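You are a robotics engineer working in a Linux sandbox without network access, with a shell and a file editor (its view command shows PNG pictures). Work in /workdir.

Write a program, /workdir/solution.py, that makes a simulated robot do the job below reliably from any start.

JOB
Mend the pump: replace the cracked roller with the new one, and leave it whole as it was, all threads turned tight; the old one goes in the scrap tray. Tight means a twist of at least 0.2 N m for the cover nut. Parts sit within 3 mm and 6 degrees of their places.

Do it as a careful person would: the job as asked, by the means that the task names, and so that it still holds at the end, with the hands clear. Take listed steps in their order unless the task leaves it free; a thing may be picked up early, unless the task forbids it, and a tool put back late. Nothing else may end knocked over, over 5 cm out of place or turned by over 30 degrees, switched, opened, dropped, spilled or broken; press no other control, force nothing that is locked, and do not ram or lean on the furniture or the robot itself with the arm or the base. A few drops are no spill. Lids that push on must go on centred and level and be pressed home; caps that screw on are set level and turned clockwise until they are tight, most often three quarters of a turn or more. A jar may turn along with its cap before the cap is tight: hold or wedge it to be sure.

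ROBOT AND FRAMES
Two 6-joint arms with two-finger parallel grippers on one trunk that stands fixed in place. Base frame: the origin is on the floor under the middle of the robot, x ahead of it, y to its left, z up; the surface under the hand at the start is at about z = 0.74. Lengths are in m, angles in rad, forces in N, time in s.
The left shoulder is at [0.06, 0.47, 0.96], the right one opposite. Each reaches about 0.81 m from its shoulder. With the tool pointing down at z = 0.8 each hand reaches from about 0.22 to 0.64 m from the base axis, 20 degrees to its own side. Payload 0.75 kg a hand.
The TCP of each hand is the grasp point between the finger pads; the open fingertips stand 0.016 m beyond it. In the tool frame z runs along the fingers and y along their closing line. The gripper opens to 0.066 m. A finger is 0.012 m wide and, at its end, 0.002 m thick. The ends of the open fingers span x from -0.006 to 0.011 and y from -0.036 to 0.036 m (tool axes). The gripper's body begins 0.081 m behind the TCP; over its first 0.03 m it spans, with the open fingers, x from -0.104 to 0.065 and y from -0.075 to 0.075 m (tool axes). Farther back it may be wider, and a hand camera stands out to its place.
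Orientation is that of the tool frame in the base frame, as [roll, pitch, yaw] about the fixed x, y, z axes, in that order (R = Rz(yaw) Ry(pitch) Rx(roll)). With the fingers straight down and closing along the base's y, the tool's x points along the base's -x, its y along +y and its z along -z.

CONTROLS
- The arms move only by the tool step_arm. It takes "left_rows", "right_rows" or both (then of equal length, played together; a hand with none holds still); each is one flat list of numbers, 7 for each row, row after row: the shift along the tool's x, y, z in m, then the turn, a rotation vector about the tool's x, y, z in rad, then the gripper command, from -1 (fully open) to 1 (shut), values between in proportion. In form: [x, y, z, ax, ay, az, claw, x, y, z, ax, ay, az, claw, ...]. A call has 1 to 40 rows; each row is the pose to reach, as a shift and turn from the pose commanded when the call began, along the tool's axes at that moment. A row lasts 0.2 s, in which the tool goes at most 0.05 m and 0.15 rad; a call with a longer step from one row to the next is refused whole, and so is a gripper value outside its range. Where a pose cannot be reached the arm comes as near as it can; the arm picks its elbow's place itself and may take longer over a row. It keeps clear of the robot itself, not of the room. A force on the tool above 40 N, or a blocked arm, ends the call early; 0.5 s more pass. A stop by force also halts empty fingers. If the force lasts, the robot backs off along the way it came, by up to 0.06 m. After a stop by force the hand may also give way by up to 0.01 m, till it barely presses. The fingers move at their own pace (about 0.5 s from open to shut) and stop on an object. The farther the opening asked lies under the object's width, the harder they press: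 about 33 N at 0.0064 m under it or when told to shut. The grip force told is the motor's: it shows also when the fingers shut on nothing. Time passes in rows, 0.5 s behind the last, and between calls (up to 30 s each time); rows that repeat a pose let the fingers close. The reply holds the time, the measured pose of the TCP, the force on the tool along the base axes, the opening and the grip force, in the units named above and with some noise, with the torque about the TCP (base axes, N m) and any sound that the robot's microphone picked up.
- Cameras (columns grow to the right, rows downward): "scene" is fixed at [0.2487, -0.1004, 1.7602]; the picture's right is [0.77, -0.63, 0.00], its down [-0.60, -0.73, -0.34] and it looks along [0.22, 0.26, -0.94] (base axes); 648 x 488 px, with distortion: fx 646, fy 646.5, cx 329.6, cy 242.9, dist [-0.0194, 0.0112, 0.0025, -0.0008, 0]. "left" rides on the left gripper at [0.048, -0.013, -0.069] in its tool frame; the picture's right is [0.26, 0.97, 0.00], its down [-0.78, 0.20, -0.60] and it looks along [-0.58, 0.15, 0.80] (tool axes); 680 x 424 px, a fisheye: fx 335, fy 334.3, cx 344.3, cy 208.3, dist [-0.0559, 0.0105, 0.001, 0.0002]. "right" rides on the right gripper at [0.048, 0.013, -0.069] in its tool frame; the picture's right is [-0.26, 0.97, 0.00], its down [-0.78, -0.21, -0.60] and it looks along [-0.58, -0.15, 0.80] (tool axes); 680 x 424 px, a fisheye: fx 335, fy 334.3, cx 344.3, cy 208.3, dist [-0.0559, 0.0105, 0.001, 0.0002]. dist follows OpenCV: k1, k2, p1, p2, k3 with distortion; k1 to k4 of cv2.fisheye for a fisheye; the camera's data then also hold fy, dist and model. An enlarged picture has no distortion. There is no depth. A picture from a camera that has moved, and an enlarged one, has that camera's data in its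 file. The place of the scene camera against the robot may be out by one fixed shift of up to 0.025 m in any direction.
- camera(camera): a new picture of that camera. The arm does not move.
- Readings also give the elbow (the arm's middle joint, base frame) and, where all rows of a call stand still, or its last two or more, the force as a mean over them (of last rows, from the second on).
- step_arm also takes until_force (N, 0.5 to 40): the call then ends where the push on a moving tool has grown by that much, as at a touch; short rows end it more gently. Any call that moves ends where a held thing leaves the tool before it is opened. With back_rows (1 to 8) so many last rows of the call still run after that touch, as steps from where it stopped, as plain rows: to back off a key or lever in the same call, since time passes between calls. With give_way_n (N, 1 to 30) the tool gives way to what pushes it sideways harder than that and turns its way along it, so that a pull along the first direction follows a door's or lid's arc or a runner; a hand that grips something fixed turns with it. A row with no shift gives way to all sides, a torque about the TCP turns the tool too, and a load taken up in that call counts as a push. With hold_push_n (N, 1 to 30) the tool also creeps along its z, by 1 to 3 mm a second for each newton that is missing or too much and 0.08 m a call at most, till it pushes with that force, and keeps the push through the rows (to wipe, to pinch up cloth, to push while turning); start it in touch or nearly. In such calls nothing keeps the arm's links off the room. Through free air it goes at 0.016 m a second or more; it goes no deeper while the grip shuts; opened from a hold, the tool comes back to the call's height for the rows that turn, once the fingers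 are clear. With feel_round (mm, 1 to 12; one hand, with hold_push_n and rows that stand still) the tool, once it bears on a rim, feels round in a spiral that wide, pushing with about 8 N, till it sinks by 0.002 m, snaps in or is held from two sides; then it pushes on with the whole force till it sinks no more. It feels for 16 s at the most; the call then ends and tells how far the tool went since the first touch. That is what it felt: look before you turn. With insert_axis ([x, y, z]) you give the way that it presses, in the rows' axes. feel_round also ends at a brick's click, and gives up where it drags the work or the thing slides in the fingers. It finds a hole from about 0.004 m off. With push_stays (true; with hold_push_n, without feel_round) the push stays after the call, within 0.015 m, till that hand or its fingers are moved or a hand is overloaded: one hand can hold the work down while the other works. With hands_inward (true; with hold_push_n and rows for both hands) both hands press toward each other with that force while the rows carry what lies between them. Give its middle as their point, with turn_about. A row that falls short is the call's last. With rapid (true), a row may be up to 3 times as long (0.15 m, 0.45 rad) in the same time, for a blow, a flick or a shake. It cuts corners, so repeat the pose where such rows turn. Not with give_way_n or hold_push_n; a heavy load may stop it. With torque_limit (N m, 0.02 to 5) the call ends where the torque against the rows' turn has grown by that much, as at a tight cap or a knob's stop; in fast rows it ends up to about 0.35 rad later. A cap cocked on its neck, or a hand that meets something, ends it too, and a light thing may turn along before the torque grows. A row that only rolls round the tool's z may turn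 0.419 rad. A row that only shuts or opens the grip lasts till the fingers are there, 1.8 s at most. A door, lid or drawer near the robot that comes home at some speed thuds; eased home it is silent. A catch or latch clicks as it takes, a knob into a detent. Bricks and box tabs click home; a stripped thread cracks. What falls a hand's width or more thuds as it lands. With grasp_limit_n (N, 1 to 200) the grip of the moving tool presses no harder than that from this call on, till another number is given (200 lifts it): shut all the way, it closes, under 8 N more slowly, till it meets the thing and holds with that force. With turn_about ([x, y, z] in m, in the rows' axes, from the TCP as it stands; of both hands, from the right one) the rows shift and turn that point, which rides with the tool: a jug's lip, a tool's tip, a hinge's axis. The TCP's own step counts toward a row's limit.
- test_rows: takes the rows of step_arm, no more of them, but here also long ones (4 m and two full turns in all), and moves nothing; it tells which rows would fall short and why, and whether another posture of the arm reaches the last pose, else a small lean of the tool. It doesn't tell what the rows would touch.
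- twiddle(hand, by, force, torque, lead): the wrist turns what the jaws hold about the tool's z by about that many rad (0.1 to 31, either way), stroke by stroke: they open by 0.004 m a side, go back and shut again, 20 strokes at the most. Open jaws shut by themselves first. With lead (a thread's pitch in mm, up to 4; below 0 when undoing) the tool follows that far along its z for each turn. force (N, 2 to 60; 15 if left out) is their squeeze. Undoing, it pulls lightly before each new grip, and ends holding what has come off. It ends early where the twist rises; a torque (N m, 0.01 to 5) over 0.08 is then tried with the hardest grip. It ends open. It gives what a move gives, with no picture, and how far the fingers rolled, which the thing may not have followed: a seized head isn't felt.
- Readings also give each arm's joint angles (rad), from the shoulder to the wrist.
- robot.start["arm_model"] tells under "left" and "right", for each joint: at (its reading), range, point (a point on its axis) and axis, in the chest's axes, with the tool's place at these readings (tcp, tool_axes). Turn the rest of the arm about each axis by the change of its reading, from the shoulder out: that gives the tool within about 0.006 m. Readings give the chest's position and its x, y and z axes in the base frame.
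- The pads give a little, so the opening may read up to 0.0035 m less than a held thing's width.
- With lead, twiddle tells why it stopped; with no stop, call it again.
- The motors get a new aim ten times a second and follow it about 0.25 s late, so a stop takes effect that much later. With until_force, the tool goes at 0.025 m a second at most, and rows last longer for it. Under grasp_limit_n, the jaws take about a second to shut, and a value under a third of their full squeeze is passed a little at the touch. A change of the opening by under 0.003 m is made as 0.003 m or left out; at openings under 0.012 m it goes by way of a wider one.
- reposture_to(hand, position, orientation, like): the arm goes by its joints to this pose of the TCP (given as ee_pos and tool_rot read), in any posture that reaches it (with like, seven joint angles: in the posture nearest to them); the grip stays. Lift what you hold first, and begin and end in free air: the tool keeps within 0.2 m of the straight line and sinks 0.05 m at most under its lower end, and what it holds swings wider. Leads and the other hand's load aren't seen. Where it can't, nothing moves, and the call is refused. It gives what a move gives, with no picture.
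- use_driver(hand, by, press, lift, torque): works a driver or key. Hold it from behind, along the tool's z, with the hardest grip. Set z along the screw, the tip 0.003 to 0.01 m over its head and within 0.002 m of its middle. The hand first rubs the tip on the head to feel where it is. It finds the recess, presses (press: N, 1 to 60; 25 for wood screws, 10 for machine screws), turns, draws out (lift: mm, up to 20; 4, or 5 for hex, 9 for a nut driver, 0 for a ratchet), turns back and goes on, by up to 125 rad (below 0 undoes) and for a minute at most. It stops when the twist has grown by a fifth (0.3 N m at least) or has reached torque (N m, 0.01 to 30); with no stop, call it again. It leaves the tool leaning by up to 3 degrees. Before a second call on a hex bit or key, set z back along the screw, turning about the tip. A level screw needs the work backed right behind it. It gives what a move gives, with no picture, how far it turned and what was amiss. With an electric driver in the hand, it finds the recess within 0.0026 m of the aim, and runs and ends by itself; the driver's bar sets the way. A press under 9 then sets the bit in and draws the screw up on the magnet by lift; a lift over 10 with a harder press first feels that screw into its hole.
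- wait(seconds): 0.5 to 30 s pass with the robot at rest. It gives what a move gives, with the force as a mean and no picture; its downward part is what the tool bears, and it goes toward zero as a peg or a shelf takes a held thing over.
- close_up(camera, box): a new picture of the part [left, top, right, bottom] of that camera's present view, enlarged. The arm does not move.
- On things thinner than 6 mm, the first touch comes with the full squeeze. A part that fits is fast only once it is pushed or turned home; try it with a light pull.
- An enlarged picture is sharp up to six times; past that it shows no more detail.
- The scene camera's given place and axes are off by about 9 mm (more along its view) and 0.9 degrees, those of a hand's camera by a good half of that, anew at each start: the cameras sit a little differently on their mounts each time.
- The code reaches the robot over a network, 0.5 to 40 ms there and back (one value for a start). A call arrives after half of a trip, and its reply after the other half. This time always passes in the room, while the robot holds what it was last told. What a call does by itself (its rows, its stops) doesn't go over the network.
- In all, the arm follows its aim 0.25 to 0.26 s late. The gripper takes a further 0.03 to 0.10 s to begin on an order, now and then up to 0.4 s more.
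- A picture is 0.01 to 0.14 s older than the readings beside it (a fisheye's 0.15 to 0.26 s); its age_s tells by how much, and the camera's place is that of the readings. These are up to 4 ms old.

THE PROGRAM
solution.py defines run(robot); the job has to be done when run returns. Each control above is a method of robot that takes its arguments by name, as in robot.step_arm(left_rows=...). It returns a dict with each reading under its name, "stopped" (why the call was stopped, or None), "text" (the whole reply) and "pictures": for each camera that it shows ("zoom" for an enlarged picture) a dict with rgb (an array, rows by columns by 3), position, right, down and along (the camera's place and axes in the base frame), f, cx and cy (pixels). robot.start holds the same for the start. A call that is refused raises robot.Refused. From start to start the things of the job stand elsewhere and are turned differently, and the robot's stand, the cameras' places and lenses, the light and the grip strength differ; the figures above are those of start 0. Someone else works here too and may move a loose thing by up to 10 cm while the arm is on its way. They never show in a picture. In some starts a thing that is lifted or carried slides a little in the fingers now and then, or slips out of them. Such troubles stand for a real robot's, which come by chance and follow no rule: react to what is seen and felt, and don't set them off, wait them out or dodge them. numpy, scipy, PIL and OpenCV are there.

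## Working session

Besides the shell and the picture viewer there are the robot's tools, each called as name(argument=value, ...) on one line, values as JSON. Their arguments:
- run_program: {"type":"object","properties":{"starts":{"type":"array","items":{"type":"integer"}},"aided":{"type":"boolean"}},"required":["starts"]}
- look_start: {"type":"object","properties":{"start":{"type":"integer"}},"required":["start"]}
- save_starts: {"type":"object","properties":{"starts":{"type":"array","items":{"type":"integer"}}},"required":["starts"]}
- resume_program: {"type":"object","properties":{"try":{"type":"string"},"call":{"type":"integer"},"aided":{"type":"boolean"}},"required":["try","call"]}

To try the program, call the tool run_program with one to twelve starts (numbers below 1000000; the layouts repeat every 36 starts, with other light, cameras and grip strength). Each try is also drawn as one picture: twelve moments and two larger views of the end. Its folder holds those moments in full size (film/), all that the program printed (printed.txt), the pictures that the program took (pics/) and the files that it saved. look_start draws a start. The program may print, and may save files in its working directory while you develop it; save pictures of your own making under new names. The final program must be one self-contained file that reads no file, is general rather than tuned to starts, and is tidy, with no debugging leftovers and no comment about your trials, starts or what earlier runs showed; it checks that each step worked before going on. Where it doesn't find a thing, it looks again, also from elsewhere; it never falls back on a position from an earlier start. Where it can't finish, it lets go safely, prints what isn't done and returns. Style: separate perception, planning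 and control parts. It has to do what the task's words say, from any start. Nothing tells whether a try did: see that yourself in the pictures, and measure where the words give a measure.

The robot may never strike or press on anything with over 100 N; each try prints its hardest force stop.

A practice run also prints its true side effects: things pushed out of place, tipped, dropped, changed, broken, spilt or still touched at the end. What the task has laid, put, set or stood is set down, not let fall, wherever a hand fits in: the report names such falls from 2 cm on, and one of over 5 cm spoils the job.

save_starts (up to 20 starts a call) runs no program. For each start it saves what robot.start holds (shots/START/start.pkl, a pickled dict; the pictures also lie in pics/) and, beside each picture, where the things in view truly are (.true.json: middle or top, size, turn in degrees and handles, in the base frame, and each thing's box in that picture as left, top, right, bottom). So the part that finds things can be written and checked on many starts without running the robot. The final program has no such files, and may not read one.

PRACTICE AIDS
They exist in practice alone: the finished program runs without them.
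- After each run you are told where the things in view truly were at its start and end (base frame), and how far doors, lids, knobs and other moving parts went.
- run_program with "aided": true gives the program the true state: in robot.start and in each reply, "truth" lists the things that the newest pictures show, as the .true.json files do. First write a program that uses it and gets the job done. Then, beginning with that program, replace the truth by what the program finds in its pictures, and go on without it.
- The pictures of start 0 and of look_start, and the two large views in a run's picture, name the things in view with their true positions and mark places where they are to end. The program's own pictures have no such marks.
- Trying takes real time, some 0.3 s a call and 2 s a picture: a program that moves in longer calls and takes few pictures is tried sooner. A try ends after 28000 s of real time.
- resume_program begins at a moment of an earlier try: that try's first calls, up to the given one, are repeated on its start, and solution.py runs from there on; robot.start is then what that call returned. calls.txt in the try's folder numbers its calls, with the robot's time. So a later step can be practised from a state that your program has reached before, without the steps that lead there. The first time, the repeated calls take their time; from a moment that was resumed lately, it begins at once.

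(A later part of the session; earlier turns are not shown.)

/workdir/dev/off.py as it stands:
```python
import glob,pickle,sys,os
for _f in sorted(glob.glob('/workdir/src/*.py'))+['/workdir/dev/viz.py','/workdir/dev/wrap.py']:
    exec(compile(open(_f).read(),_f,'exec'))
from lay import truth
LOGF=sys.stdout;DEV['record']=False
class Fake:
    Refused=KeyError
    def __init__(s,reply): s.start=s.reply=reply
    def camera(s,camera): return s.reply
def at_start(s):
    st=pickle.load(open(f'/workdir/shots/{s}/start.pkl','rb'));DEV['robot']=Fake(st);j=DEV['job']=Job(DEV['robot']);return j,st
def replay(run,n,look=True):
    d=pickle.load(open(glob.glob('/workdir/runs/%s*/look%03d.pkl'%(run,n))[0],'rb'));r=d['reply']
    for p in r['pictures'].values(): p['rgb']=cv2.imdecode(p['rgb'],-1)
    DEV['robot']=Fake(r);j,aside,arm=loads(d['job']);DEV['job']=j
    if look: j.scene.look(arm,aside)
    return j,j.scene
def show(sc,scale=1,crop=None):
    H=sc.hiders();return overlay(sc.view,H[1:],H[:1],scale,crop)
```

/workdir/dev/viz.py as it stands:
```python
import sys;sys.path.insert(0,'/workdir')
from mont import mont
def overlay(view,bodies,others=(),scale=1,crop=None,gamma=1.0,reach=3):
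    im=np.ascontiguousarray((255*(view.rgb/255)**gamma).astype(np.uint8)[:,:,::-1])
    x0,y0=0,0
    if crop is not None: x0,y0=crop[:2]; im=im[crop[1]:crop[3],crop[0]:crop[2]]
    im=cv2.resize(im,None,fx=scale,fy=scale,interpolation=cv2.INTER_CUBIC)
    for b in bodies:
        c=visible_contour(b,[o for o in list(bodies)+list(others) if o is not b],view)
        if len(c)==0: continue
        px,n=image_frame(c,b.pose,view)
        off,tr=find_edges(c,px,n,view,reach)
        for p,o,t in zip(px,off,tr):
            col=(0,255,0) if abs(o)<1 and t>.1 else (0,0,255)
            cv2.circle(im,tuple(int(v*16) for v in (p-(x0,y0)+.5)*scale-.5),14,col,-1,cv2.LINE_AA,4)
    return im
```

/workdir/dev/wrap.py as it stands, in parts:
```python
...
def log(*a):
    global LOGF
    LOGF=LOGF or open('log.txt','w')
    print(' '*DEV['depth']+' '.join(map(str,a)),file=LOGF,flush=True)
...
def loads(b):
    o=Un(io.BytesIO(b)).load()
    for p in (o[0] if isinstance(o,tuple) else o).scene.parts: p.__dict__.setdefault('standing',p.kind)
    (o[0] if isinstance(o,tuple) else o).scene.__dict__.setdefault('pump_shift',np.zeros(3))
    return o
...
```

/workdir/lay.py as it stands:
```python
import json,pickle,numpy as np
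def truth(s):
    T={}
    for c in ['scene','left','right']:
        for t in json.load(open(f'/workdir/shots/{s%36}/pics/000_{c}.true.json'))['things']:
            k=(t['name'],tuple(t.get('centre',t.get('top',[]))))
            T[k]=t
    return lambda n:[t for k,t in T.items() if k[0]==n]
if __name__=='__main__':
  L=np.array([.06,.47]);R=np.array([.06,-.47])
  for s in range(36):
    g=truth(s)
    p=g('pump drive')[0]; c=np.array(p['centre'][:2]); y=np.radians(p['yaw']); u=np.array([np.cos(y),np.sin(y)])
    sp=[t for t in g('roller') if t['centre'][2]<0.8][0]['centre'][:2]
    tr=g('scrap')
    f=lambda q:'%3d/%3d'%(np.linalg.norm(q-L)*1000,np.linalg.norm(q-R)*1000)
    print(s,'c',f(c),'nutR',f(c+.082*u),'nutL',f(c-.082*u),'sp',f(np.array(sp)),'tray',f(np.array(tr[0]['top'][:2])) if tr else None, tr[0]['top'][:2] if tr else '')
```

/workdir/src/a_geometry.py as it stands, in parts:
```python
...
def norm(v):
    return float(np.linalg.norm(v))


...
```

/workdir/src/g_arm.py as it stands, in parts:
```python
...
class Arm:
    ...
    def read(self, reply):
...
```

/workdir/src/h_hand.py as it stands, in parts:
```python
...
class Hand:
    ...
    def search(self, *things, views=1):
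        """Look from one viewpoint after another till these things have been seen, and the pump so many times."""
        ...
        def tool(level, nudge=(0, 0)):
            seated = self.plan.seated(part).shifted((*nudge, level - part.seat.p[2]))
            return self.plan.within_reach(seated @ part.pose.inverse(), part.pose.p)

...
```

```bash
cd /workdir && for r in 025_start60 026_start107 026_start78 026_start80 036_start50; do echo == $r; grep -v '# look\|\. fit\|v off\|v sink\|~ settle' runs/$r/log.txt | grep -B2 -A7 'MISHAP.*left the tool' | grep -v 'MISHAP\|get_clear\|> search\|! t=' | cut -c1-150; done
```

```text
== 025_start60
 > set_down new roller [280.9 144.3 782. ] t=564
STEP 8 fit the new roller t=582.8
> take_from_bench new roller t=583
  = see_on_bench new roller -> True TRUE [   6. -118.    0.] y-108 t0 | est [   5.9 -118.3   -0.1] y93 t0.0
 = see_on_bench new roller -> True TRUE [   6. -118.    0.] y-108 t0 | est [   5.9 -118.4   -0.5] y93 t0.1
 = see_on_bench new roller -> True TRUE [   6. -118.    0.] y-108 t0 | est [   5.5 -118.3   -0.8] y93 t0.2
--
> put_in_pump roller plate t=642
STEP 9 fit the roller plate t=651.3
> take_from_bench roller plate t=651
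  = see_on_bench roller plate -> False 
  = see_on_bench roller plate -> True TRUE [-246.  114.   -0.] y-6 t0 | est [-245.3  116.3   -0.5] y109 t0.1
 = see_on_bench roller plate -> True TRUE [-246.  114.   -0.] y-6 t0 | est [-244.5  115.4   -0.1] y111 t0.1
--
> put_in_pump cover t=816
STEP 11 fit the cover t=823.8
> take_from_bench cover t=824
  = see_on_bench cover -> False 
  = see_on_bench cover -> True TRUE [-172.   11.   -0.] y68 t0 | est [-172.7   12.4   -0.1] y-111 t0.0
 = see_on_bench cover -> True TRUE [-172.   11.   -0.] y68 t0 | est [-172.3   12.3   -0.1] y-111 t0.0
--
> put_in_pump right cover nut t=885
STEP 12 screw on the right cover nut t=893.3
> take_from_bench right cover nut t=893
  = see_on_bench right cover nut -> True TRUE [155. -91.   0.] y0 t0 | est [153.9 -92.3  -0.6] y93 t0.1
 = see_on_bench right cover nut -> True TRUE [155. -91.   0.] y0 t0 | est [154.2 -93.8  -0.5] y93 t0.0
 = see_on_bench right cover nut -> True TRUE [155. -91.   0.] y0 t0 | est [153.9 -94.2   0.4] y93 t0.0
== 026_start107
== 026_start78
 = hold cover -> None TRUE [176. -25.   2.] y54 t0 | est [175.6 -25.5  -0.4] y53 t0.1
STEP 11 fit the cover t=807.1
> take_from_bench cover t=807
  = see_on_bench cover -> True TRUE [175. -27.  -0.] y54 t0 | est [175.2 -26.6  -0.4] y-126 t0.1
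 = see_on_bench cover -> True TRUE [175. -27.  -0.] y54 t0 | est [175.4 -26.3  -0.9] y-126 t0.1
 = see_on_bench cover -> True TRUE [175. -27.  -0.] y54 t0 | est [175.5 -26.6  -0.3] y-126 t0.1
== 026_start80
== 036_start50
> put_in_pump roller plate t=660
> find roller plate t=668
  = see_on_bench roller plate -> False 
  = see_on_bench roller plate -> True TRUE [-138.  222.   -0.] y-51 t0 | est [-140.   222.2   -0.6] y69 t0.1
STEP 9 fit the roller plate t=674.2
```

```bash
cd /workdir && for r in 026_start80; do echo == $r; grep -v '# look\|\. fit\|v off\|v sink\|~ settle' runs/$r/log.txt | grep -B5 -A12 'left the tool' | cut -c1-150 | head -30; done;  grep -v '# look\|\. fit\|v off\|v sink\|~ settle' runs/036_start63/log.txt | grep -B3 -A3 'left the tool' | cut -c1-150; grep -c . runs/*/log.txt >/dev/null; grep -h '= parking\|= see_in_hand' runs/03[67]_start*/log.txt | python3 -c "
import sys,re,numpy as np
for l in sys.stdin:
    m=re.search(r'TRUE \[(.*?)\].*est \[(.*?)\]',l)
    if m:
        a,b=[np.array(x.split(),float) for x in m.groups()]
        if 'in_hand' in l and np.abs(a-b).max()>3 or abs(a[2]-b[2])>5: print(l.strip()[:150])
"
```

```text
== 026_start80
 = nut_height right cover nut -> 0.0034 TRUE [ 82.   1. 103.] y131 t0 | est [ 82.    0.  103.4] y0 t0.0
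  = offset_from_seat right cover nut -> [-0.  -0.   4.6] TRUE [ 82.  -0. 105.] y-137 t0 | est [ 82.    0.  103.4] y0 t0.0
 = nut_height right cover nut -> 0.0046 TRUE [ 82.  -0. 105.] y-137 t0 | est [ 82.    0.  104.6] y0 t0.0
  = offset_from_seat right cover nut -> [0.1 0.  5.8] TRUE [ 81.   0. 106.] y-18 t0 | est [ 82.   -0.  104.6] y0 t0.0
 = nut_height right cover nut -> 0.0058 TRUE [ 81.   0. 106.] y-18 t0 | est [ 82.   -0.  105.8] y0 t0.0
 ! t=558.0 stopped in row 24 (left hand): the held thing left the tool; the commanded pose is now the measured one thud False w 20.0 F [ 1.3 -1.5  1.3
MISHAP Mishap('the pump does not show') t=574
> search t=576
STEP 2 take off the right cover nut t=581.2
> unscrew right cover nut t=581
MISHAP Mishap('the right cover nut does not show in its place') t=600
> search t=601
STEP 2 take off the right cover nut t=606.0
> unscrew right cover nut t=606
MISHAP Mishap('the right cover nut does not show in its place') t=621
> search t=622
END t=631
> run_down right cover nut t=1296
  = offset_from_seat right cover nut -> [-0.   0.   5.9] TRUE [ 81.   1. 106.] y-13 t0 | est [ 82.   0. 106.] y0 t0.0
 = nut_height right cover nut -> 0.0059 TRUE [ 81.   1. 106.] y-13 t0 | est [ 82.    0.  105.9] y0 t0.0
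 ! t=1324.6 stopped in row 35 (left hand): the held thing left the tool; the commanded pose is now the measured one None False w 21.9 F [ 0.   0.2 -0.
  = offset_from_seat right cover nut -> [-0.   0.   4.6] TRUE [ 81.   1. 105.] y-96 t0 | est [ 82.   -0.  105.9] y0 t0.0
 = nut_height right cover nut -> 0.0046 TRUE [ 81.   1. 105.] y-96 t0 | est [ 82.    0.  104.6] y0 t0.0
  = offset_from_seat right cover nut -> [-0.1 -0.1  3.6] TRUE [ 81.  -0. 103.] y157 t0 | est [ 82.    0.  104.6] y0 t0.0
= parking roller plate None -> [327.  342.  752.3] TRUE [  0.   0. 136.] y-4 t3 | est [ -1.2  -0.5 148.2] y0 t0.0
```

```bash
cd /workdir/dev && cat > t51.py <<'E'
import off,re
from off import *
off.LOGF=open('/dev/null','w')
rows=[]
for d in sorted(glob.glob('/workdir/runs/03[67]_start*')):
    j=loads(open(d+'/step04.pkl','rb').read());cal=j.scene.calibration
    S=[x for x in pickle.load(open(d+'/sends.pkl','rb')) if x[0]=='left']
    st=[(int(m[1]),float(m[2])) for m in re.finditer(r'STEP (\d+) .* t=([\d.]+)',open(d+'/log.txt').read())]
    out={}
    for a,b in zip(S,S[1:]):
        if 8.4<b[1]-a[1]<12.5 and abs(b[8]-.031)<.002 and np.abs(b[2]-a[3]).max()<1e-6:
            step=[s for s,t in st if t<=b[1]][-1]
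            dd=(cal.tool('left',b[3]).p-cal.tool('left',a[3]).p)*1000
            out.setdefault(step,[]).append((dd[2],norm(dd[:2])));rows.append((step,dd[2],norm(dd[:2])))
    print(d[-12:],*['| %d: z %.1f/%.1f l %.1f'%(k,np.mean([x[0] for x in v]),max(x[0] for x in v),max(x[1] for x in v)) for k,v in out.items()])
R=np.array(rows)
for s in (2,3,12,13): print(s,np.percentile(R[R[:,0]==s,1],[0,5,50,95,100]),np.percentile(R[R[:,0]==s,2],[50,95,100]))
E
python3 t51.py
```

```text
/036_start44 | 2: z 0.6/3.4 l 2.3 | 3: z 0.4/1.1 l 0.9 | 12: z 0.2/0.5 l 1.7 | 13: z -0.1/2.6 l 2.3
/036_start47 | 2: z 2.3/10.6 l 2.8 | 3: z 0.8/1.4 l 1.0 | 12: z 1.3/2.3 l 2.2 | 13: z 0.5/3.9 l 3.4
/036_start48 | 2: z 2.1/6.9 l 2.0 | 3: z 1.0/1.4 l 0.9 | 12: z -0.2/0.3 l 1.3 | 13: z 1.1/3.2 l 1.6
/036_start50 | 2: z 1.5/3.2 l 1.4 | 3: z 0.9/1.6 l 0.7Traceback (most recent call last):
  File "/workdir/dev/t51.py", line 6, in <module>
    j=loads(open(d+'/step04.pkl','rb').read());cal=j.scene.calibration
            ~~~~^^^^^^^^^^^^^^^^^^^^^^
FileNotFoundError: [Errno 2] No such file or directory: '/workdir/runs/036_start51/step04.pkl'
```

```bash
cd /workdir/dev && sed -i "s/step04.pkl/step02.pkl/" t51.py && python3 t51.py | tail -24
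```

```text
/036_start51 | 2: z 1.9/4.5 l 1.7
/036_start60 | 2: z 1.3/3.8 l 2.1 | 3: z 1.0/1.7 l 0.9 | 12: z 0.1/1.4 l 1.4 | 13: z -0.5/2.1 l 1.4
/036_start62 | 2: z 0.9/1.6 l 1.6 | 3: z 0.8/1.3 l 1.1 | 12: z -0.2/0.6 l 1.2 | 13: z 0.2/0.8 l 1.7
/036_start63 | 2: z 0.3/5.4 l 2.7 | 3: z 1.1/2.4 l 1.9 | 12: z 0.1/0.9 l 1.7 | 13: z 1.1/4.6 l 1.7
/036_start64 | 2: z 2.3/10.6 l 2.3 | 3: z 0.7/1.4 l 2.2 | 12: z 0.0/0.6 l 1.5 | 13: z -0.0/6.3 l 1.7
/036_start65 | 2: z 1.6/5.2 l 1.7 | 3: z 0.4/1.7 l 1.6 | 12: z 0.8/2.0 l 1.9 | 13: z 1.4/5.5 l 1.1
/036_start67 | 2: z 2.5/7.3 l 2.2 | 3: z 1.9/3.4 l 2.1 | 12: z 0.8/2.7 l 1.7 | 13: z 1.8/7.1 l 1.7
/036_start71 | 2: z 1.8/6.9 l 2.3 | 3: z 0.8/1.9 l 2.1 | 12: z 0.3/0.5 l 1.4 | 13: z 2.1/10.1 l 3.3
037_start114 | 2: z 0.9/2.3 l 2.1 | 3: z 0.5/0.9 l 1.0 | 12: z -0.0/0.4 l 0.9 | 13: z 0.5/1.4 l 1.1
037_start116 | 2: z 1.5/5.6 l 2.0 | 3: z 0.7/1.6 l 1.4 | 12: z 0.2/0.6 l 1.0 | 13: z 0.4/3.4 l 2.2
037_start119 | 2: z 3.0/9.2 l 3.1 | 3: z 0.9/3.1 l 1.5 | 12: z 0.7/1.3 l 1.9 | 13: z 2.9/10.4 l 7.6
037_start120 | 2: z 2.6/8.9 l 2.8 | 3: z 0.9/1.5 l 1.6
037_start126 | 2: z 1.9/6.8 l 1.2 | 3: z 0.8/1.5 l 1.4 | 12: z 0.4/1.0 l 1.1 | 13: z 1.1/3.8 l 1.8
037_start132 | 2: z 1.1/3.0 l 2.4 | 3: z 0.8/1.6 l 1.4 | 12: z -0.0/0.5 l 1.9 | 13: z 0.2/2.1 l 1.7
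037_start134 | 2: z 0.9/1.6 l 0.7 | 3: z 0.6/0.9 l 1.6 | 12: z 0.2/0.6 l 1.1 | 13: z 0.2/0.6 l 1.5
037_start136 | 2: z -0.2/4.5 l 1.8 | 3: z 0.6/1.4 l 1.3 | 12: z -0.1/0.1 l 0.9 | 13: z -0.5/2.9 l 1.5
037_start137 | 2: z 2.6/8.8 l 2.2 | 3: z 1.6/3.3 l 1.3 | 12: z 1.3/3.0 l 1.5 | 13: z 0.4/5.6 l 1.6
037_start143 | 2: z 2.4/7.9 l 2.8 | 3: z 0.3/0.6 l 1.3 | 12: z -0.3/-0.0 l 1.0 | 13: z 2.0/6.6 l 2.1
/037_start50 | 2: z 1.8/4.7 l 1.0 | 3: z 0.7/1.2 l 1.4 | 12: z -0.2/0.4 l 1.1 | 13: z 0.7/3.3 l 1.7
/037_start51 | 2: z 2.2/5.2 l 2.2 | 3: z 0.8/2.2 l 1.0
2 [-7.7 -3.5  1.5  6.9 10.6] [0.9 2.2 3.1]
3 [-1.  -0.1  0.8  2.   3.4] [0.6 1.6 2.2]
12 [-1.2 -0.6  0.1  1.8  3. ] [0.7 1.7 2.2]
13 [-5.6 -2.8  0.4  5.5 10.4] [1.  2.  7.6]
```

```bash
cd /workdir && cp -r src src_037
grep -n 'heading\|\.lying\|standing' src/*.py | grep -v 'def \|for x, y, heading' | cut -c1-170
```

```text
src/a_geometry.py:55:    """The tool's axes with the fingers down and its camera on the side of this heading."""
src/a_geometry.py:56:    return rot_z(heading) @ np.diag([1.0, -1.0, -1.0])
src/e_scene.py:20:    there, and heading the side of it, in its own frame, on which the hand's camera is to be.
src/e_scene.py:26:    heading: float = 270 * DEG
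src/e_scene.py:31:        self.standing = self.kind
src/e_scene.py:35:        return self.kind is not self.standing
src/e_scene.py:47:        turn = wrap(self.pose.inverse().yaw - self.heading, math.pi) if self.flat_sided else 0.0
src/e_scene.py:51:        self.kind, self.bearer, self.pose = self.standing, PUMP, self.seat
src/e_scene.py:185:        turnable = (part.lying or 0 < symmetry < math.pi) and part.bearer in (BENCH, None)
src/e_scene.py:204:        for part.kind in filter(None, (part.standing, part.pose and part.standing.lying)):
src/e_scene.py:207:                    if score > (0.65 if part.lying else 0.4)]
src/f_plan.py:45:    tool = Pose(pose((0, 0, part.kind.grip_level * MM)), upright(heading))
src/f_plan.py:50:    """The tool's pose for holding a lying roller near one end; the other end points along the heading."""
src/f_plan.py:51:    heading += wrap(pose.yaw + math.pi / 2 - heading, math.pi)
src/f_plan.py:52:    tool = Pose(pose.p + rot_z(heading) @ (-10 * MM, 0, 24 * MM), upright(heading))
src/f_plan.py:74:        return [self.within_reach(Pose((x, y, 1.05), upright((heading + turn) * DEG)))
src/f_plan.py:83:        """The heading from a point to the shoulder."""
src/f_plan.py:130:        heading = pose.yaw + part.heading
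src/f_plan.py:131:        return grip_pose(part, pose, heading + math.pi * (abs(wrap(heading - self.inward(pose.p))) > 125 * DEG))
src/f_plan.py:138:        """The pose in which the held part is to sit in the pump, turned so that the hand has its usual heading."""
src/f_plan.py:149:            first = pose.yaw + part.heading
src/f_plan.py:150:            skews = np.arange(-28, 29, 14) * DEG if part.lying else [0.0]
src/f_plan.py:176:        heading = part.pose.inverse().yaw if part.bearer is self.arm else part.heading
src/f_plan.py:179:            for yaw in sorted(yaws, key=lambda yaw: abs(wrap(yaw + heading - self.inward(place))))[:12]:
src/f_plan.py:192:        grip = part.pose.inverse() if part.bearer is self.arm else grip_pose(part, Pose(), part.heading)
src/h_hand.py:170:        roller.kind = roller.standing
src/i_job.py:61:        for heading in (270, 180, 225):
src/i_job.py:62:            hand.close_in(lambda: scene.pump @ Pose(spot(0, 0, 185).p, upright(heading * DEG)), hand.look_at_pump)
src/i_job.py:114:            elif part.lying:
```

```bash
cd /workdir; ls; wc -l src/*.py
```

```text
build.py
dev
lay.py
lg.sh
m.png
m2.png
mont.py
pics
runs
shots
sm.sh
solution.py
src
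src_037
start0
  107 src/a_geometry.py
   57 src/a_kin.py
  322 src/b_shapes.py
  194 src/c_fit.py
   85 src/c_search.py
   76 src/d_calib.py
  286 src/e_scene.py
  270 src/f_plan.py
  150 src/g_arm.py
  359 src/h_hand.py
  181 src/i_job.py
 2087 total
```

```bash
cd /workdir; cat src/a_geometry.py src/a_kin.py src/b_shapes.py
```

```text
"""Mend the dosing pump: swap the cracked roller for the new one and close the pump up again.

Parts of the program: geometry, shapes of the things, perception, planning, control, the job.
All poses are in the base frame as the working arm reads it. The hand camera tells where the
pump and the parts lie in that frame, afresh at every place, which cancels the arm's own errors.
"""
import math
from dataclasses import dataclass, field, replace
from functools import cache, partial

import cv2
import numpy as np
from scipy import ndimage
from scipy.spatial import ConvexHull
from scipy.spatial.transform import Rotation

# ============================================================================ geometry

MM = 0.001
DEG = math.pi / 180
UP = np.array([0.0, 0.0, 1.0])


def unit(v):
    v = np.asarray(v, float)
    return v / np.maximum(np.linalg.norm(v, axis=-1, keepdims=True), 1e-12)


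def norm(v):
    return float(np.linalg.norm(v))


def wrap(angle, period=2 * math.pi):
    return (angle + period / 2) % period - period / 2


def ramp(values, low, high):
    return np.clip((values - low) / (high - low), 0, 1)


def circle(radius, count, first=0.0):
    angles = first + np.arange(count) * 2 * math.pi / count
    return radius * np.column_stack([np.cos(angles), np.sin(angles)])


def rot(vector):
    return Rotation.from_rotvec(np.asarray(vector, float)).as_matrix()


def rot_z(angle):
    return rot(UP * angle)


def upright(heading):
    """The tool's axes with the fingers down and its camera on the side of this heading."""
    return rot_z(heading) @ np.diag([1.0, -1.0, -1.0])


def rotvec(matrix):
    return Rotation.from_matrix(matrix).as_rotvec()


def swing(a, b):
    """The smallest rotation that takes direction a to direction b."""
    axis = np.cross(a, b)
    return rot(unit(axis) * math.atan2(norm(axis), float(np.dot(a, b))))


def angle_between(a, b):
    return math.atan2(norm(np.cross(a, b)), float(np.dot(a, b)))


class Pose:
    """A rigid transform: place p and axes R."""

    def __init__(self, p=(0, 0, 0), R=np.eye(3)):
        self.p, self.R = np.array(p, float), np.array(R, float)

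    def __matmul__(self, other):
        return Pose(self.R @ other.p + self.p, self.R @ other.R)

    def __call__(self, points):
        return np.asarray(points, float) @ self.R.T + self.p

    def inverse(self):
        return Pose(-self.R.T @ self.p, self.R.T)

    def shifted(self, shift):
        return Pose(self.p + shift, self.R)

    def raised(self, height):
        return self.shifted(UP * height)

    def spun(self, angle):
        return Pose(self.p, rot_z(angle) @ self.R)

    def turned(self, vector, about):
        turn = rot(vector)
        return Pose(about + turn @ (self.p - about), turn @ self.R)

    @property
    def axis(self):
        return self.R[:, 2]

    @property
    def yaw(self):
        return math.atan2(self.R[1, 0], self.R[0, 0])


class Chain:
    """The kinematics of one arm, from the model that the robot gives."""

    def __init__(self, model, chest):
        self.used = [j for j, axis in enumerate(model["axis"]) if norm(axis) > 0]
        self.at = np.array(model["at"])[self.used]
        self.range = np.array(model["range"])[self.used]
        self.points = chest(np.array(model["point"])[self.used])
        self.axes = unit(np.array(model["axis"])[self.used] @ chest.R.T)
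        self.tool = chest @ Pose(model["tcp"], rot(rotvec(np.array(model["tool_axes"]).T)))
        self.shoulder = self.points[1]
        self.reach = norm(self.points[2] - self.points[1]) + norm(self.points[4] - self.points[2])
        self.wrist_length = norm(self.tool.p - self.points[4])

    def forward(self, q):
        """The tool's pose and the Jacobian (shift, turn) at joint angles q."""
        turns = Rotation.from_rotvec(self.axes * (q - self.at)[:, None]).as_matrix()
        p, R, points, axes = np.zeros(3), np.eye(3), [], []
        for point, axis, turn in zip(self.points, self.axes, turns):
            points.append(R @ point + p)
            axes.append(R @ axis)
            p, R = p + R @ (point - turn @ point), R @ turn
        pose = Pose(p, R) @ self.tool
        return pose, np.vstack([np.cross(axes, pose.p - np.array(points)).T, np.array(axes).T])

    def inverse(self, target, q):
        """The joint angles near q that give the pose, or come nearest to it."""
        for _ in range(30):
            pose, jacobian = self.forward(q)
            miss = difference(target, pose)
            if np.abs(miss).max() < 1e-6:
                break
            damping = 1e-7 + 0.05 * miss[:3] @ miss[:3]
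            step = np.linalg.solve(jacobian.T @ jacobian + damping * np.eye(6), jacobian.T @ miss)
            q = q + step / max(1.0, np.abs(step).max() / 0.4)
        return q

    def spare_reach(self, pose):
        """How much farther from the shoulder the wrist could go."""
        return self.reach - norm(pose.p - self.wrist_length * pose.axis - self.shoulder)


def difference(a, b):
    """Shift and turn that take pose b to pose a."""
    return np.concatenate([a.p - b.p, rotvec(a.R @ b.R.T)])


def nudged(pose, change, pivot):
    return pose.turned(change[3:], pivot).shifted(change[:3])


def spread(shift, turn, axes=np.eye(3)):
    """A covariance of shift and turn from their sizes along and about the given axes."""
    frame = np.kron(np.eye(2), axes)
    return frame @ np.diag(np.concatenate([np.ones(3) * shift, np.ones(3) * turn]) ** 2) @ frame.T


# ============================================================================ shapes of the things

COLOURS = {
    "board": (65, 100, 135), "white": (200, 197, 182), "dark": (62, 62, 62), "black": (42, 42, 42),
    "red": (150, 55, 50), "steel": (140, 148, 152), "roller": (172, 172, 166), "brown": (100, 72, 48),
    "yellow": (170, 135, 15), "tube": (170, 160, 130), "hole": (25, 25, 25), "unknown": (0, 0, 0),
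    "glass": (0, 0, 0),
}
MATERIALS = list(COLOURS)
PALETTE = np.array([COLOURS[name] for name in MATERIALS], float)


@dataclass(frozen=True)
class Prism:
    """An upright prism with round corners (a cylinder where half is zero), in mm."""
    colour: str
    radius: float
    bottom: float
    top: float
    at: tuple = (0.0, 0.0)
    half: tuple = (0.0, 0.0)
    fillet: float = 0.0
    bore: float = 0.0
    weight: float = 1.0
    spacing: float = 2.0

    def moved(self, x, y, z):
        return replace(self, at=(self.at[0] + x, self.at[1] + y), bottom=self.bottom + z, top=self.top + z)

    def distance(self, points):
        """How far points lie outside the cross-section."""
        x, y = (np.abs(points[:, k] - self.at[k]) - self.half[k] for k in (0, 1))
        return np.hypot(np.maximum(x, 0), np.maximum(y, 0)) + np.minimum(np.maximum(x, y), 0) - self.radius

    def skin(self):
        flat = self.outline(self.radius)[0]
        return np.vstack([np.column_stack([flat, np.full(len(flat), z)]) for z in (self.bottom, self.top)])

    def outline(self, radius):
        """Points round the cross-section, and their outward normals."""
        a, b = self.half
        count = max(5, int(self.radius * math.pi / 2 / self.spacing))
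        points, normals = [], []
        for k, corner in enumerate(np.array([(a, b), (-a, b), (-a, -b), (a, -b)])):
            angles = (k + (np.arange(count) + 0.5) / count) * math.pi / 2
            arc = np.column_stack([np.cos(angles), np.sin(angles)])
            points.append(corner + radius * arc)
            normals.append(arc)
            side = np.round([-math.sin(k * math.pi / 2), math.cos(k * math.pi / 2)])
            steps = np.arange(self.spacing / 2, 2 * (b if k % 2 else a), self.spacing)
            points.append(corner + radius * side + np.outer(steps, [-side[1], side[0]]))
            normals.append(np.tile(side, (len(steps), 1)))
        return np.vstack(points) + self.at, np.vstack(normals)

    def edges(self, eye):
        """The outer contour as seen from eye: points and outward normals."""
        points, normals = [], []
        flat, out = self.outline(self.radius - self.fillet)
        for level, sign in ((self.top - self.fillet, 1), (self.bottom + self.fillet, -1)):
            across = np.sum((eye[:2] - flat) * out, axis=1)
            along = sign * (eye[2] - level)
            spread = np.arccos(np.clip(self.fillet / np.hypot(across, along), -1, 1))
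            for side in (1, -1):
                phi = wrap(np.arctan2(along, across) + side * spread)
                ok = (phi >= 0) & (phi <= math.pi / 2)
                n = np.column_stack([out[ok] * np.cos(phi[ok])[:, None], sign * np.sin(phi[ok])])
                points.append(np.column_stack([flat[ok], np.full(ok.sum(), level)]) + self.fillet * n)
                normals.append(n)
        levels = np.arange(self.bottom + self.fillet + 0.75, self.top - self.fillet - 0.5, self.spacing)
        for signs in np.array([(1, 1), (-1, 1), (-1, -1), (1, -1)]):
            centre = signs * self.half + self.at
            to_eye = eye[:2] - centre
            if norm(to_eye) > self.radius:
                for side in (1, -1):
                    phi = math.atan2(to_eye[1], to_eye[0]) + side * math.acos(self.radius / norm(to_eye))
                    n = np.array([math.cos(phi), math.sin(phi), 0.0])
                    if np.all(n[:2] * signs >= 0):
                        points.append(np.append(centre, 0) + self.radius * n + np.outer(levels, UP))
                        normals.append(np.tile(n, (len(levels), 1)))
        return np.vstack(points), np.vstack(normals)

    def hit(self, eye, rays):
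        """How far along each ray it is first met (inf if never)."""
        start = eye - (*self.at, (self.top + self.bottom) / 2)
        size = np.array([self.half[0] + self.radius, self.half[1] + self.radius, (self.top - self.bottom) / 2])
        size = size - 0.15 * self.fillet
        safe = np.where(np.abs(rays) < 1e-9, 1e-9, rays)
        first, second = (-size - start) / safe, (size - start) / safe
        enter, leave = np.minimum(first, second).max(axis=1), np.maximum(first, second).min(axis=1)
        if self.half == (0.0, 0.0):
            a = np.sum(safe[:, :2] ** 2, axis=1)
            middle = -(safe[:, :2] @ start[:2]) / a
            gap = start[:2] @ start[:2] / a - middle ** 2
            width = np.sqrt(np.maximum(self.radius ** 2 / a - gap, 0))
            enter, leave = np.maximum(enter, middle - width), np.minimum(leave, middle + width)
            width = np.sqrt(np.maximum(self.bore ** 2 / a - gap, 0))
            enter = np.where(np.abs(enter - middle) < width, middle + width, enter)
        return np.where((enter < leave) & (enter > 0), enter, np.inf)


@dataclass(frozen=True)
class Barrel:
    """An upright cylinder laid on its side, along y."""
    prism: Prism
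    weight: float = 1.0

    @property
    def colour(self):
        return self.prism.colour

    @property
    def pose(self):
        return Pose((0, -self.prism.top / 2, self.prism.radius), rot((-math.pi / 2, 0, 0)))

    def edges(self, eye):
        points, normals = self.prism.edges(self.pose.inverse()(eye))
        return self.pose(points), normals @ self.pose.R.T

    def hit(self, eye, rays):
        return self.prism.hit(self.pose.inverse()(eye), rays @ self.pose.R)


class Hull:
    """A convex solid, in mm, that only hides things."""
    colour, weight = "unknown", 0.0

    def __init__(self, corners):
        self.corners = np.array(corners, float)
        self.planes = np.unique(ConvexHull(corners).equations.round(6), axis=0)

    def skin(self):
        return np.linspace(self.corners[:, None], self.corners, 12).reshape(-1, 3)

    def hit(self, eye, rays):
        slope = rays @ self.planes[:, :3].T
        slope = np.where(np.abs(slope) < 1e-9, 1e-9, slope)
        t = -(self.planes[:, :3] @ eye + self.planes[:, 3]) / slope
        enter = np.where(slope < 0, t, -np.inf).max(axis=1)
        leave = np.where(slope > 0, t, np.inf).min(axis=1)
        return np.where((enter < leave) & (leave > 0), np.maximum(enter, 0), np.inf)


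@dataclass(frozen=True)
class Ridge:
    """A straight contour, in mm, with the solid on the side away from outward."""
    start: tuple
    end: tuple
    outward: tuple
    colour: str = "black"
    weight: float = 1.0
    spacing: float = 0.7

    def edges(self, eye):
        start, end = np.array(self.start, float), np.array(self.end, float)
        points = np.linspace(start, end, max(6, int(norm(end - start) / self.spacing)))[1:-1]
        n = unit(np.cross(end - start, eye - points))
        return points, n * np.sign(n @ self.outward)[:, None]

    def hit(self, eye, rays):
        return np.full(len(rays), np.inf)


@dataclass(frozen=True)
class Rim:
    """A level circle, in mm, that is lighter (shade 1) or darker (shade -1) inside than outside."""
    radius: float
    level: float
    shade: int
    at: tuple = (0.0, 0.0)
    near_side_only: bool = False
    colour: str = "hole"
    weight: float = 0.45

    def moved(self, x, y, z):
        return replace(self, at=(self.at[0] + x, self.at[1] + y), level=self.level + z)

    def edges(self, eye):
        out = circle(1.0, int(6 * self.radius))
        points = np.column_stack([self.radius * out + self.at, np.full(len(out), self.level)])
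        out = np.column_stack([out, np.zeros(len(out))])
        n = unit(np.cross(np.cross(UP, out), eye - points))
        n *= np.sign(np.sum(n * out, axis=1))[:, None]
        shown = (np.sum(unit(eye - points) * out, axis=1) > 0.1) | (not self.near_side_only)
        return points[shown], n[shown]

    def hit(self, eye, rays):
        return np.full(len(rays), np.inf)


@dataclass
class Body:
    """Solids that move together; the pose is in m."""
    solids: list
    pose: Pose = field(default_factory=Pose)


@dataclass(frozen=True)
class Probe:
    """Points, in mm, that show a tint (sign 1) or do not (sign -1) at one of some heights."""
    tint: str
    sign: int
    heights: tuple
    points: np.ndarray


@dataclass(frozen=True, eq=False)
class Kind:
    """What a thing looks like and how it is held. Its origin is the middle of its foot; sizes in mm."""
    solids: list
    probes: list
    symmetry: float = 0.0
    width: float = 0.0
    grip_level: float = 0.0
    lying: "Kind" = None

    @property
    def prisms(self):
        return [solid for solid in self.solids if isinstance(solid, Prism)]

    @property
    def radius(self):
        return max(norm(np.abs(solid.at) + solid.half) + solid.radius for solid in self.prisms)

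    @property
    def height(self):
        return max(solid.top for solid in self.prisms)


def mirrored(*points):
    return np.array([(sx * x, sy * y) for x, y in points for sx in (1, -1) for sy in (1, -1)], float)


def disc_probes(tint, inner, outer, top):
    return [Probe(tint, 1, (top,), np.vstack([circle(radius, 12) for radius in inner])),
            Probe("board", 1, (top,), circle(outer, 16))]


def roller_kind(colour, tint):
    body = Prism(colour, 11, 0, 30, spacing=1)
    lying = Kind([Barrel(body), Prism("glass", 1, 0, 22, half=(10, 14), weight=0)],
                 [Probe(tint, 1, (13,), mirrored((2, 3), (2, 11), (6, 3), (6, 11))),
                  Probe("board", 1, (11,), mirrored((3, 25), (12, 24), (18, 4), (18, 14)))],
                 symmetry=math.pi, width=21, grip_level=20)
    return Kind([body, Rim(4.3, 30, -1), Rim(11, 30, 1, near_side_only=True)],
                disc_probes(tint, (7.5,), 16, 30), width=21, grip_level=34, lying=lying)


STUD_X, STUD_TOP, PIN_TOP, SHAFT_TOP = 82.0, 112.0, 119.0, 143.0
PINS = circle(25.0, 3, 270 * DEG)

DRIVE = Kind(
    [Prism("white", 6, 3, 75, half=(99, 64), fillet=6, spacing=3), Prism("dark", 52.9, 75, 94.8, bore=42),
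     Prism("dark", 0.01, 0, 15, at=(0, -70), half=(103, 1.5), weight=0),
     Ridge((-94, -70.3, 64.5), (94, -70.3, 64.5), (0, 0, 1), "dark", weight=0.3, spacing=3),
     Prism("tube", 41, 75, 88, bore=36.5, weight=0), Prism("steel", 36, 75, 82, weight=0),
     Prism("steel", 4, 82, SHAFT_TOP, weight=0),
     *(solid for side in (1, -1) for solid in (
         Prism("dark", 0.01, 75, 94, at=(side * 62, 0), half=(12, 7.87)),
         Prism("dark", 11.9, 75, 94.8, at=(side * STUD_X, 0)),
         Prism("steel", 3, 95, STUD_TOP, at=(side * STUD_X, 0), weight=0),
         Prism("tube", 3, 82, 88, at=(side * 39, 54), half=(0, 20), weight=0)))],
    [Probe("light", 1, (75,), mirrored((92, 57), (92, 35), (65, 57), (70, 40), (30, 60))),
     Probe("dark", 1, (95,), np.vstack([mirrored((82, 5), (66, 0)), circle(48, 12)])),
     Probe("board", 1, (0, 75), mirrored((118, 20), (118, 60), (95, 83), (55, 83), (20, 83)))],
    symmetry=math.pi)
NUT = Kind([Prism("black", 12.72, 4.6, 15.3, spacing=1), Prism("black", 8, 0, 4.6, weight=0)],
           disc_probes("dark", (8,), 18, 15), width=24, grip_level=22.5)
CAP = Kind([Prism("red", 11.9, 0, 16.2, fillet=1.5, spacing=1)],
           disc_probes("red", (3, 8), 17, 16), width=23, grip_level=19)
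PLATE = Kind([Prism("steel", 33, 0, 4, spacing=1.5), Prism("steel", 11, 4, 21, weight=0), Rim(4.7, 21, -1),
              *(Rim(4, 4, -1, tuple(pin)) for pin in PINS)],
             disc_probes("light", (17, 28), 39, 4), symmetry=120 * DEG, width=21, grip_level=23)
COVER = Kind([Prism("black", 3.1, 61.2, 79.2, half=(16.76, 3.83), fillet=3.1, spacing=1),
              Prism("glass", 47, 5, 61, weight=0),
              *(Prism("glass", 53 - abs(x) / 2, 0, 5, at=(x, 0), weight=0) for x in (-82, -55, -28, 0, 28, 55, 82))],
             [Probe("dark", 1, (78,), mirrored((3, 3), (9, 3), (15, 3))),
              Probe("dark", -1, (61, 79), mirrored((26, 3), (5, 13), (16, 13)))],
             symmetry=math.pi, width=13, grip_level=83)
ROLLER = roller_kind("roller", "light")
CRACKED_ROLLER = roller_kind("brown", "brown")
TRAY = Kind([Prism("yellow", 8, 0, 26, half=(42, 32))],
            [Probe("yellow", 1, (4, 26), mirrored((44, 12), (44, 32), (25, 34), (8, 34), (20, 20))),
             Probe("yellow", -1, (0, 26), mirrored((57, 12), (57, 32), (38, 47), (12, 47)))],
            symmetry=math.pi)
TRAY_FLOOR = 4.0


def finger_ridges(opening):
    """The contours of the two fingertips, in the tool frame."""
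    y = opening / MM / 2 - 0.07
    return [ridge for s in (1, -1) for ridge in (
        Ridge((8.24, s * y, 16), (-0.69, s * y, 16), (0, -s, 1)),
        Ridge((-1.55, s * (y + 0.1), 15), (-9.76, s * (y + 2.3), -8), (-1, -s, 0)),
        Ridge((8.94, s * (y + 2.33), 15), (12.34, s * (y + 9.59), -2), (1, s * 0.2, 1)))]


def finger_hulls(opening, margin=0.8):
    """The room that the two fingers take up, in the tool frame."""
    y, m = opening / MM / 2, margin
    tip = [(x, dy, 16 + m) for x in (-1.2 - m, 8.7 + m) for dy in (-m, 2 + m)]
    waist = [(x, dy, -32) for x in (-19 - m, 18.4 + m) for dy in (4.5 - m, 22.7 + m)]
    root = [(x, dy, z) for x in (-28, 32) for dy in (6, 32) for z in (-38, -75)]
    return [Hull([(x, s * (y + dy), z) for x, dy, z in corners])
            for s in (1, -1) for corners in (tip + waist, waist + root)]


@cache
def hand_points(opening):
    """Points on the fingers, the gripper's body, its camera and the wrist, in the tool frame (m)."""
    depths, points = (0, 25, 45, 55, 70), []
    for depth in range(0, 81, 8):
        near, far, thick = (np.interp(depth, depths, sizes) for sizes in (
            (9, 14, 18, 23, 28), (-1, -10, -19.5, -23, -28), (2, 13, 22, 25.5, 27)))
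        points += [(x, s * (opening / MM / 2 + y), 16 - depth) for x in np.linspace(far, near, 5)
                   for y in (0.096 * depth, thick) for s in (1, -1)]
    for xs, half_width, z in (((-32, 32), 75, -72), ((-104, -40), 28, -95), ((40, 65), 24, -61)):
        ys = np.linspace(-half_width, half_width, half_width // 6)
        points += [(x, y, z) for x in np.linspace(*xs, 6) for y in ys]
    points += [(*xy, z) for xy in circle(55, 10) for z in (-130, -165, -200, -235)]
    return np.array(points) * MM
```

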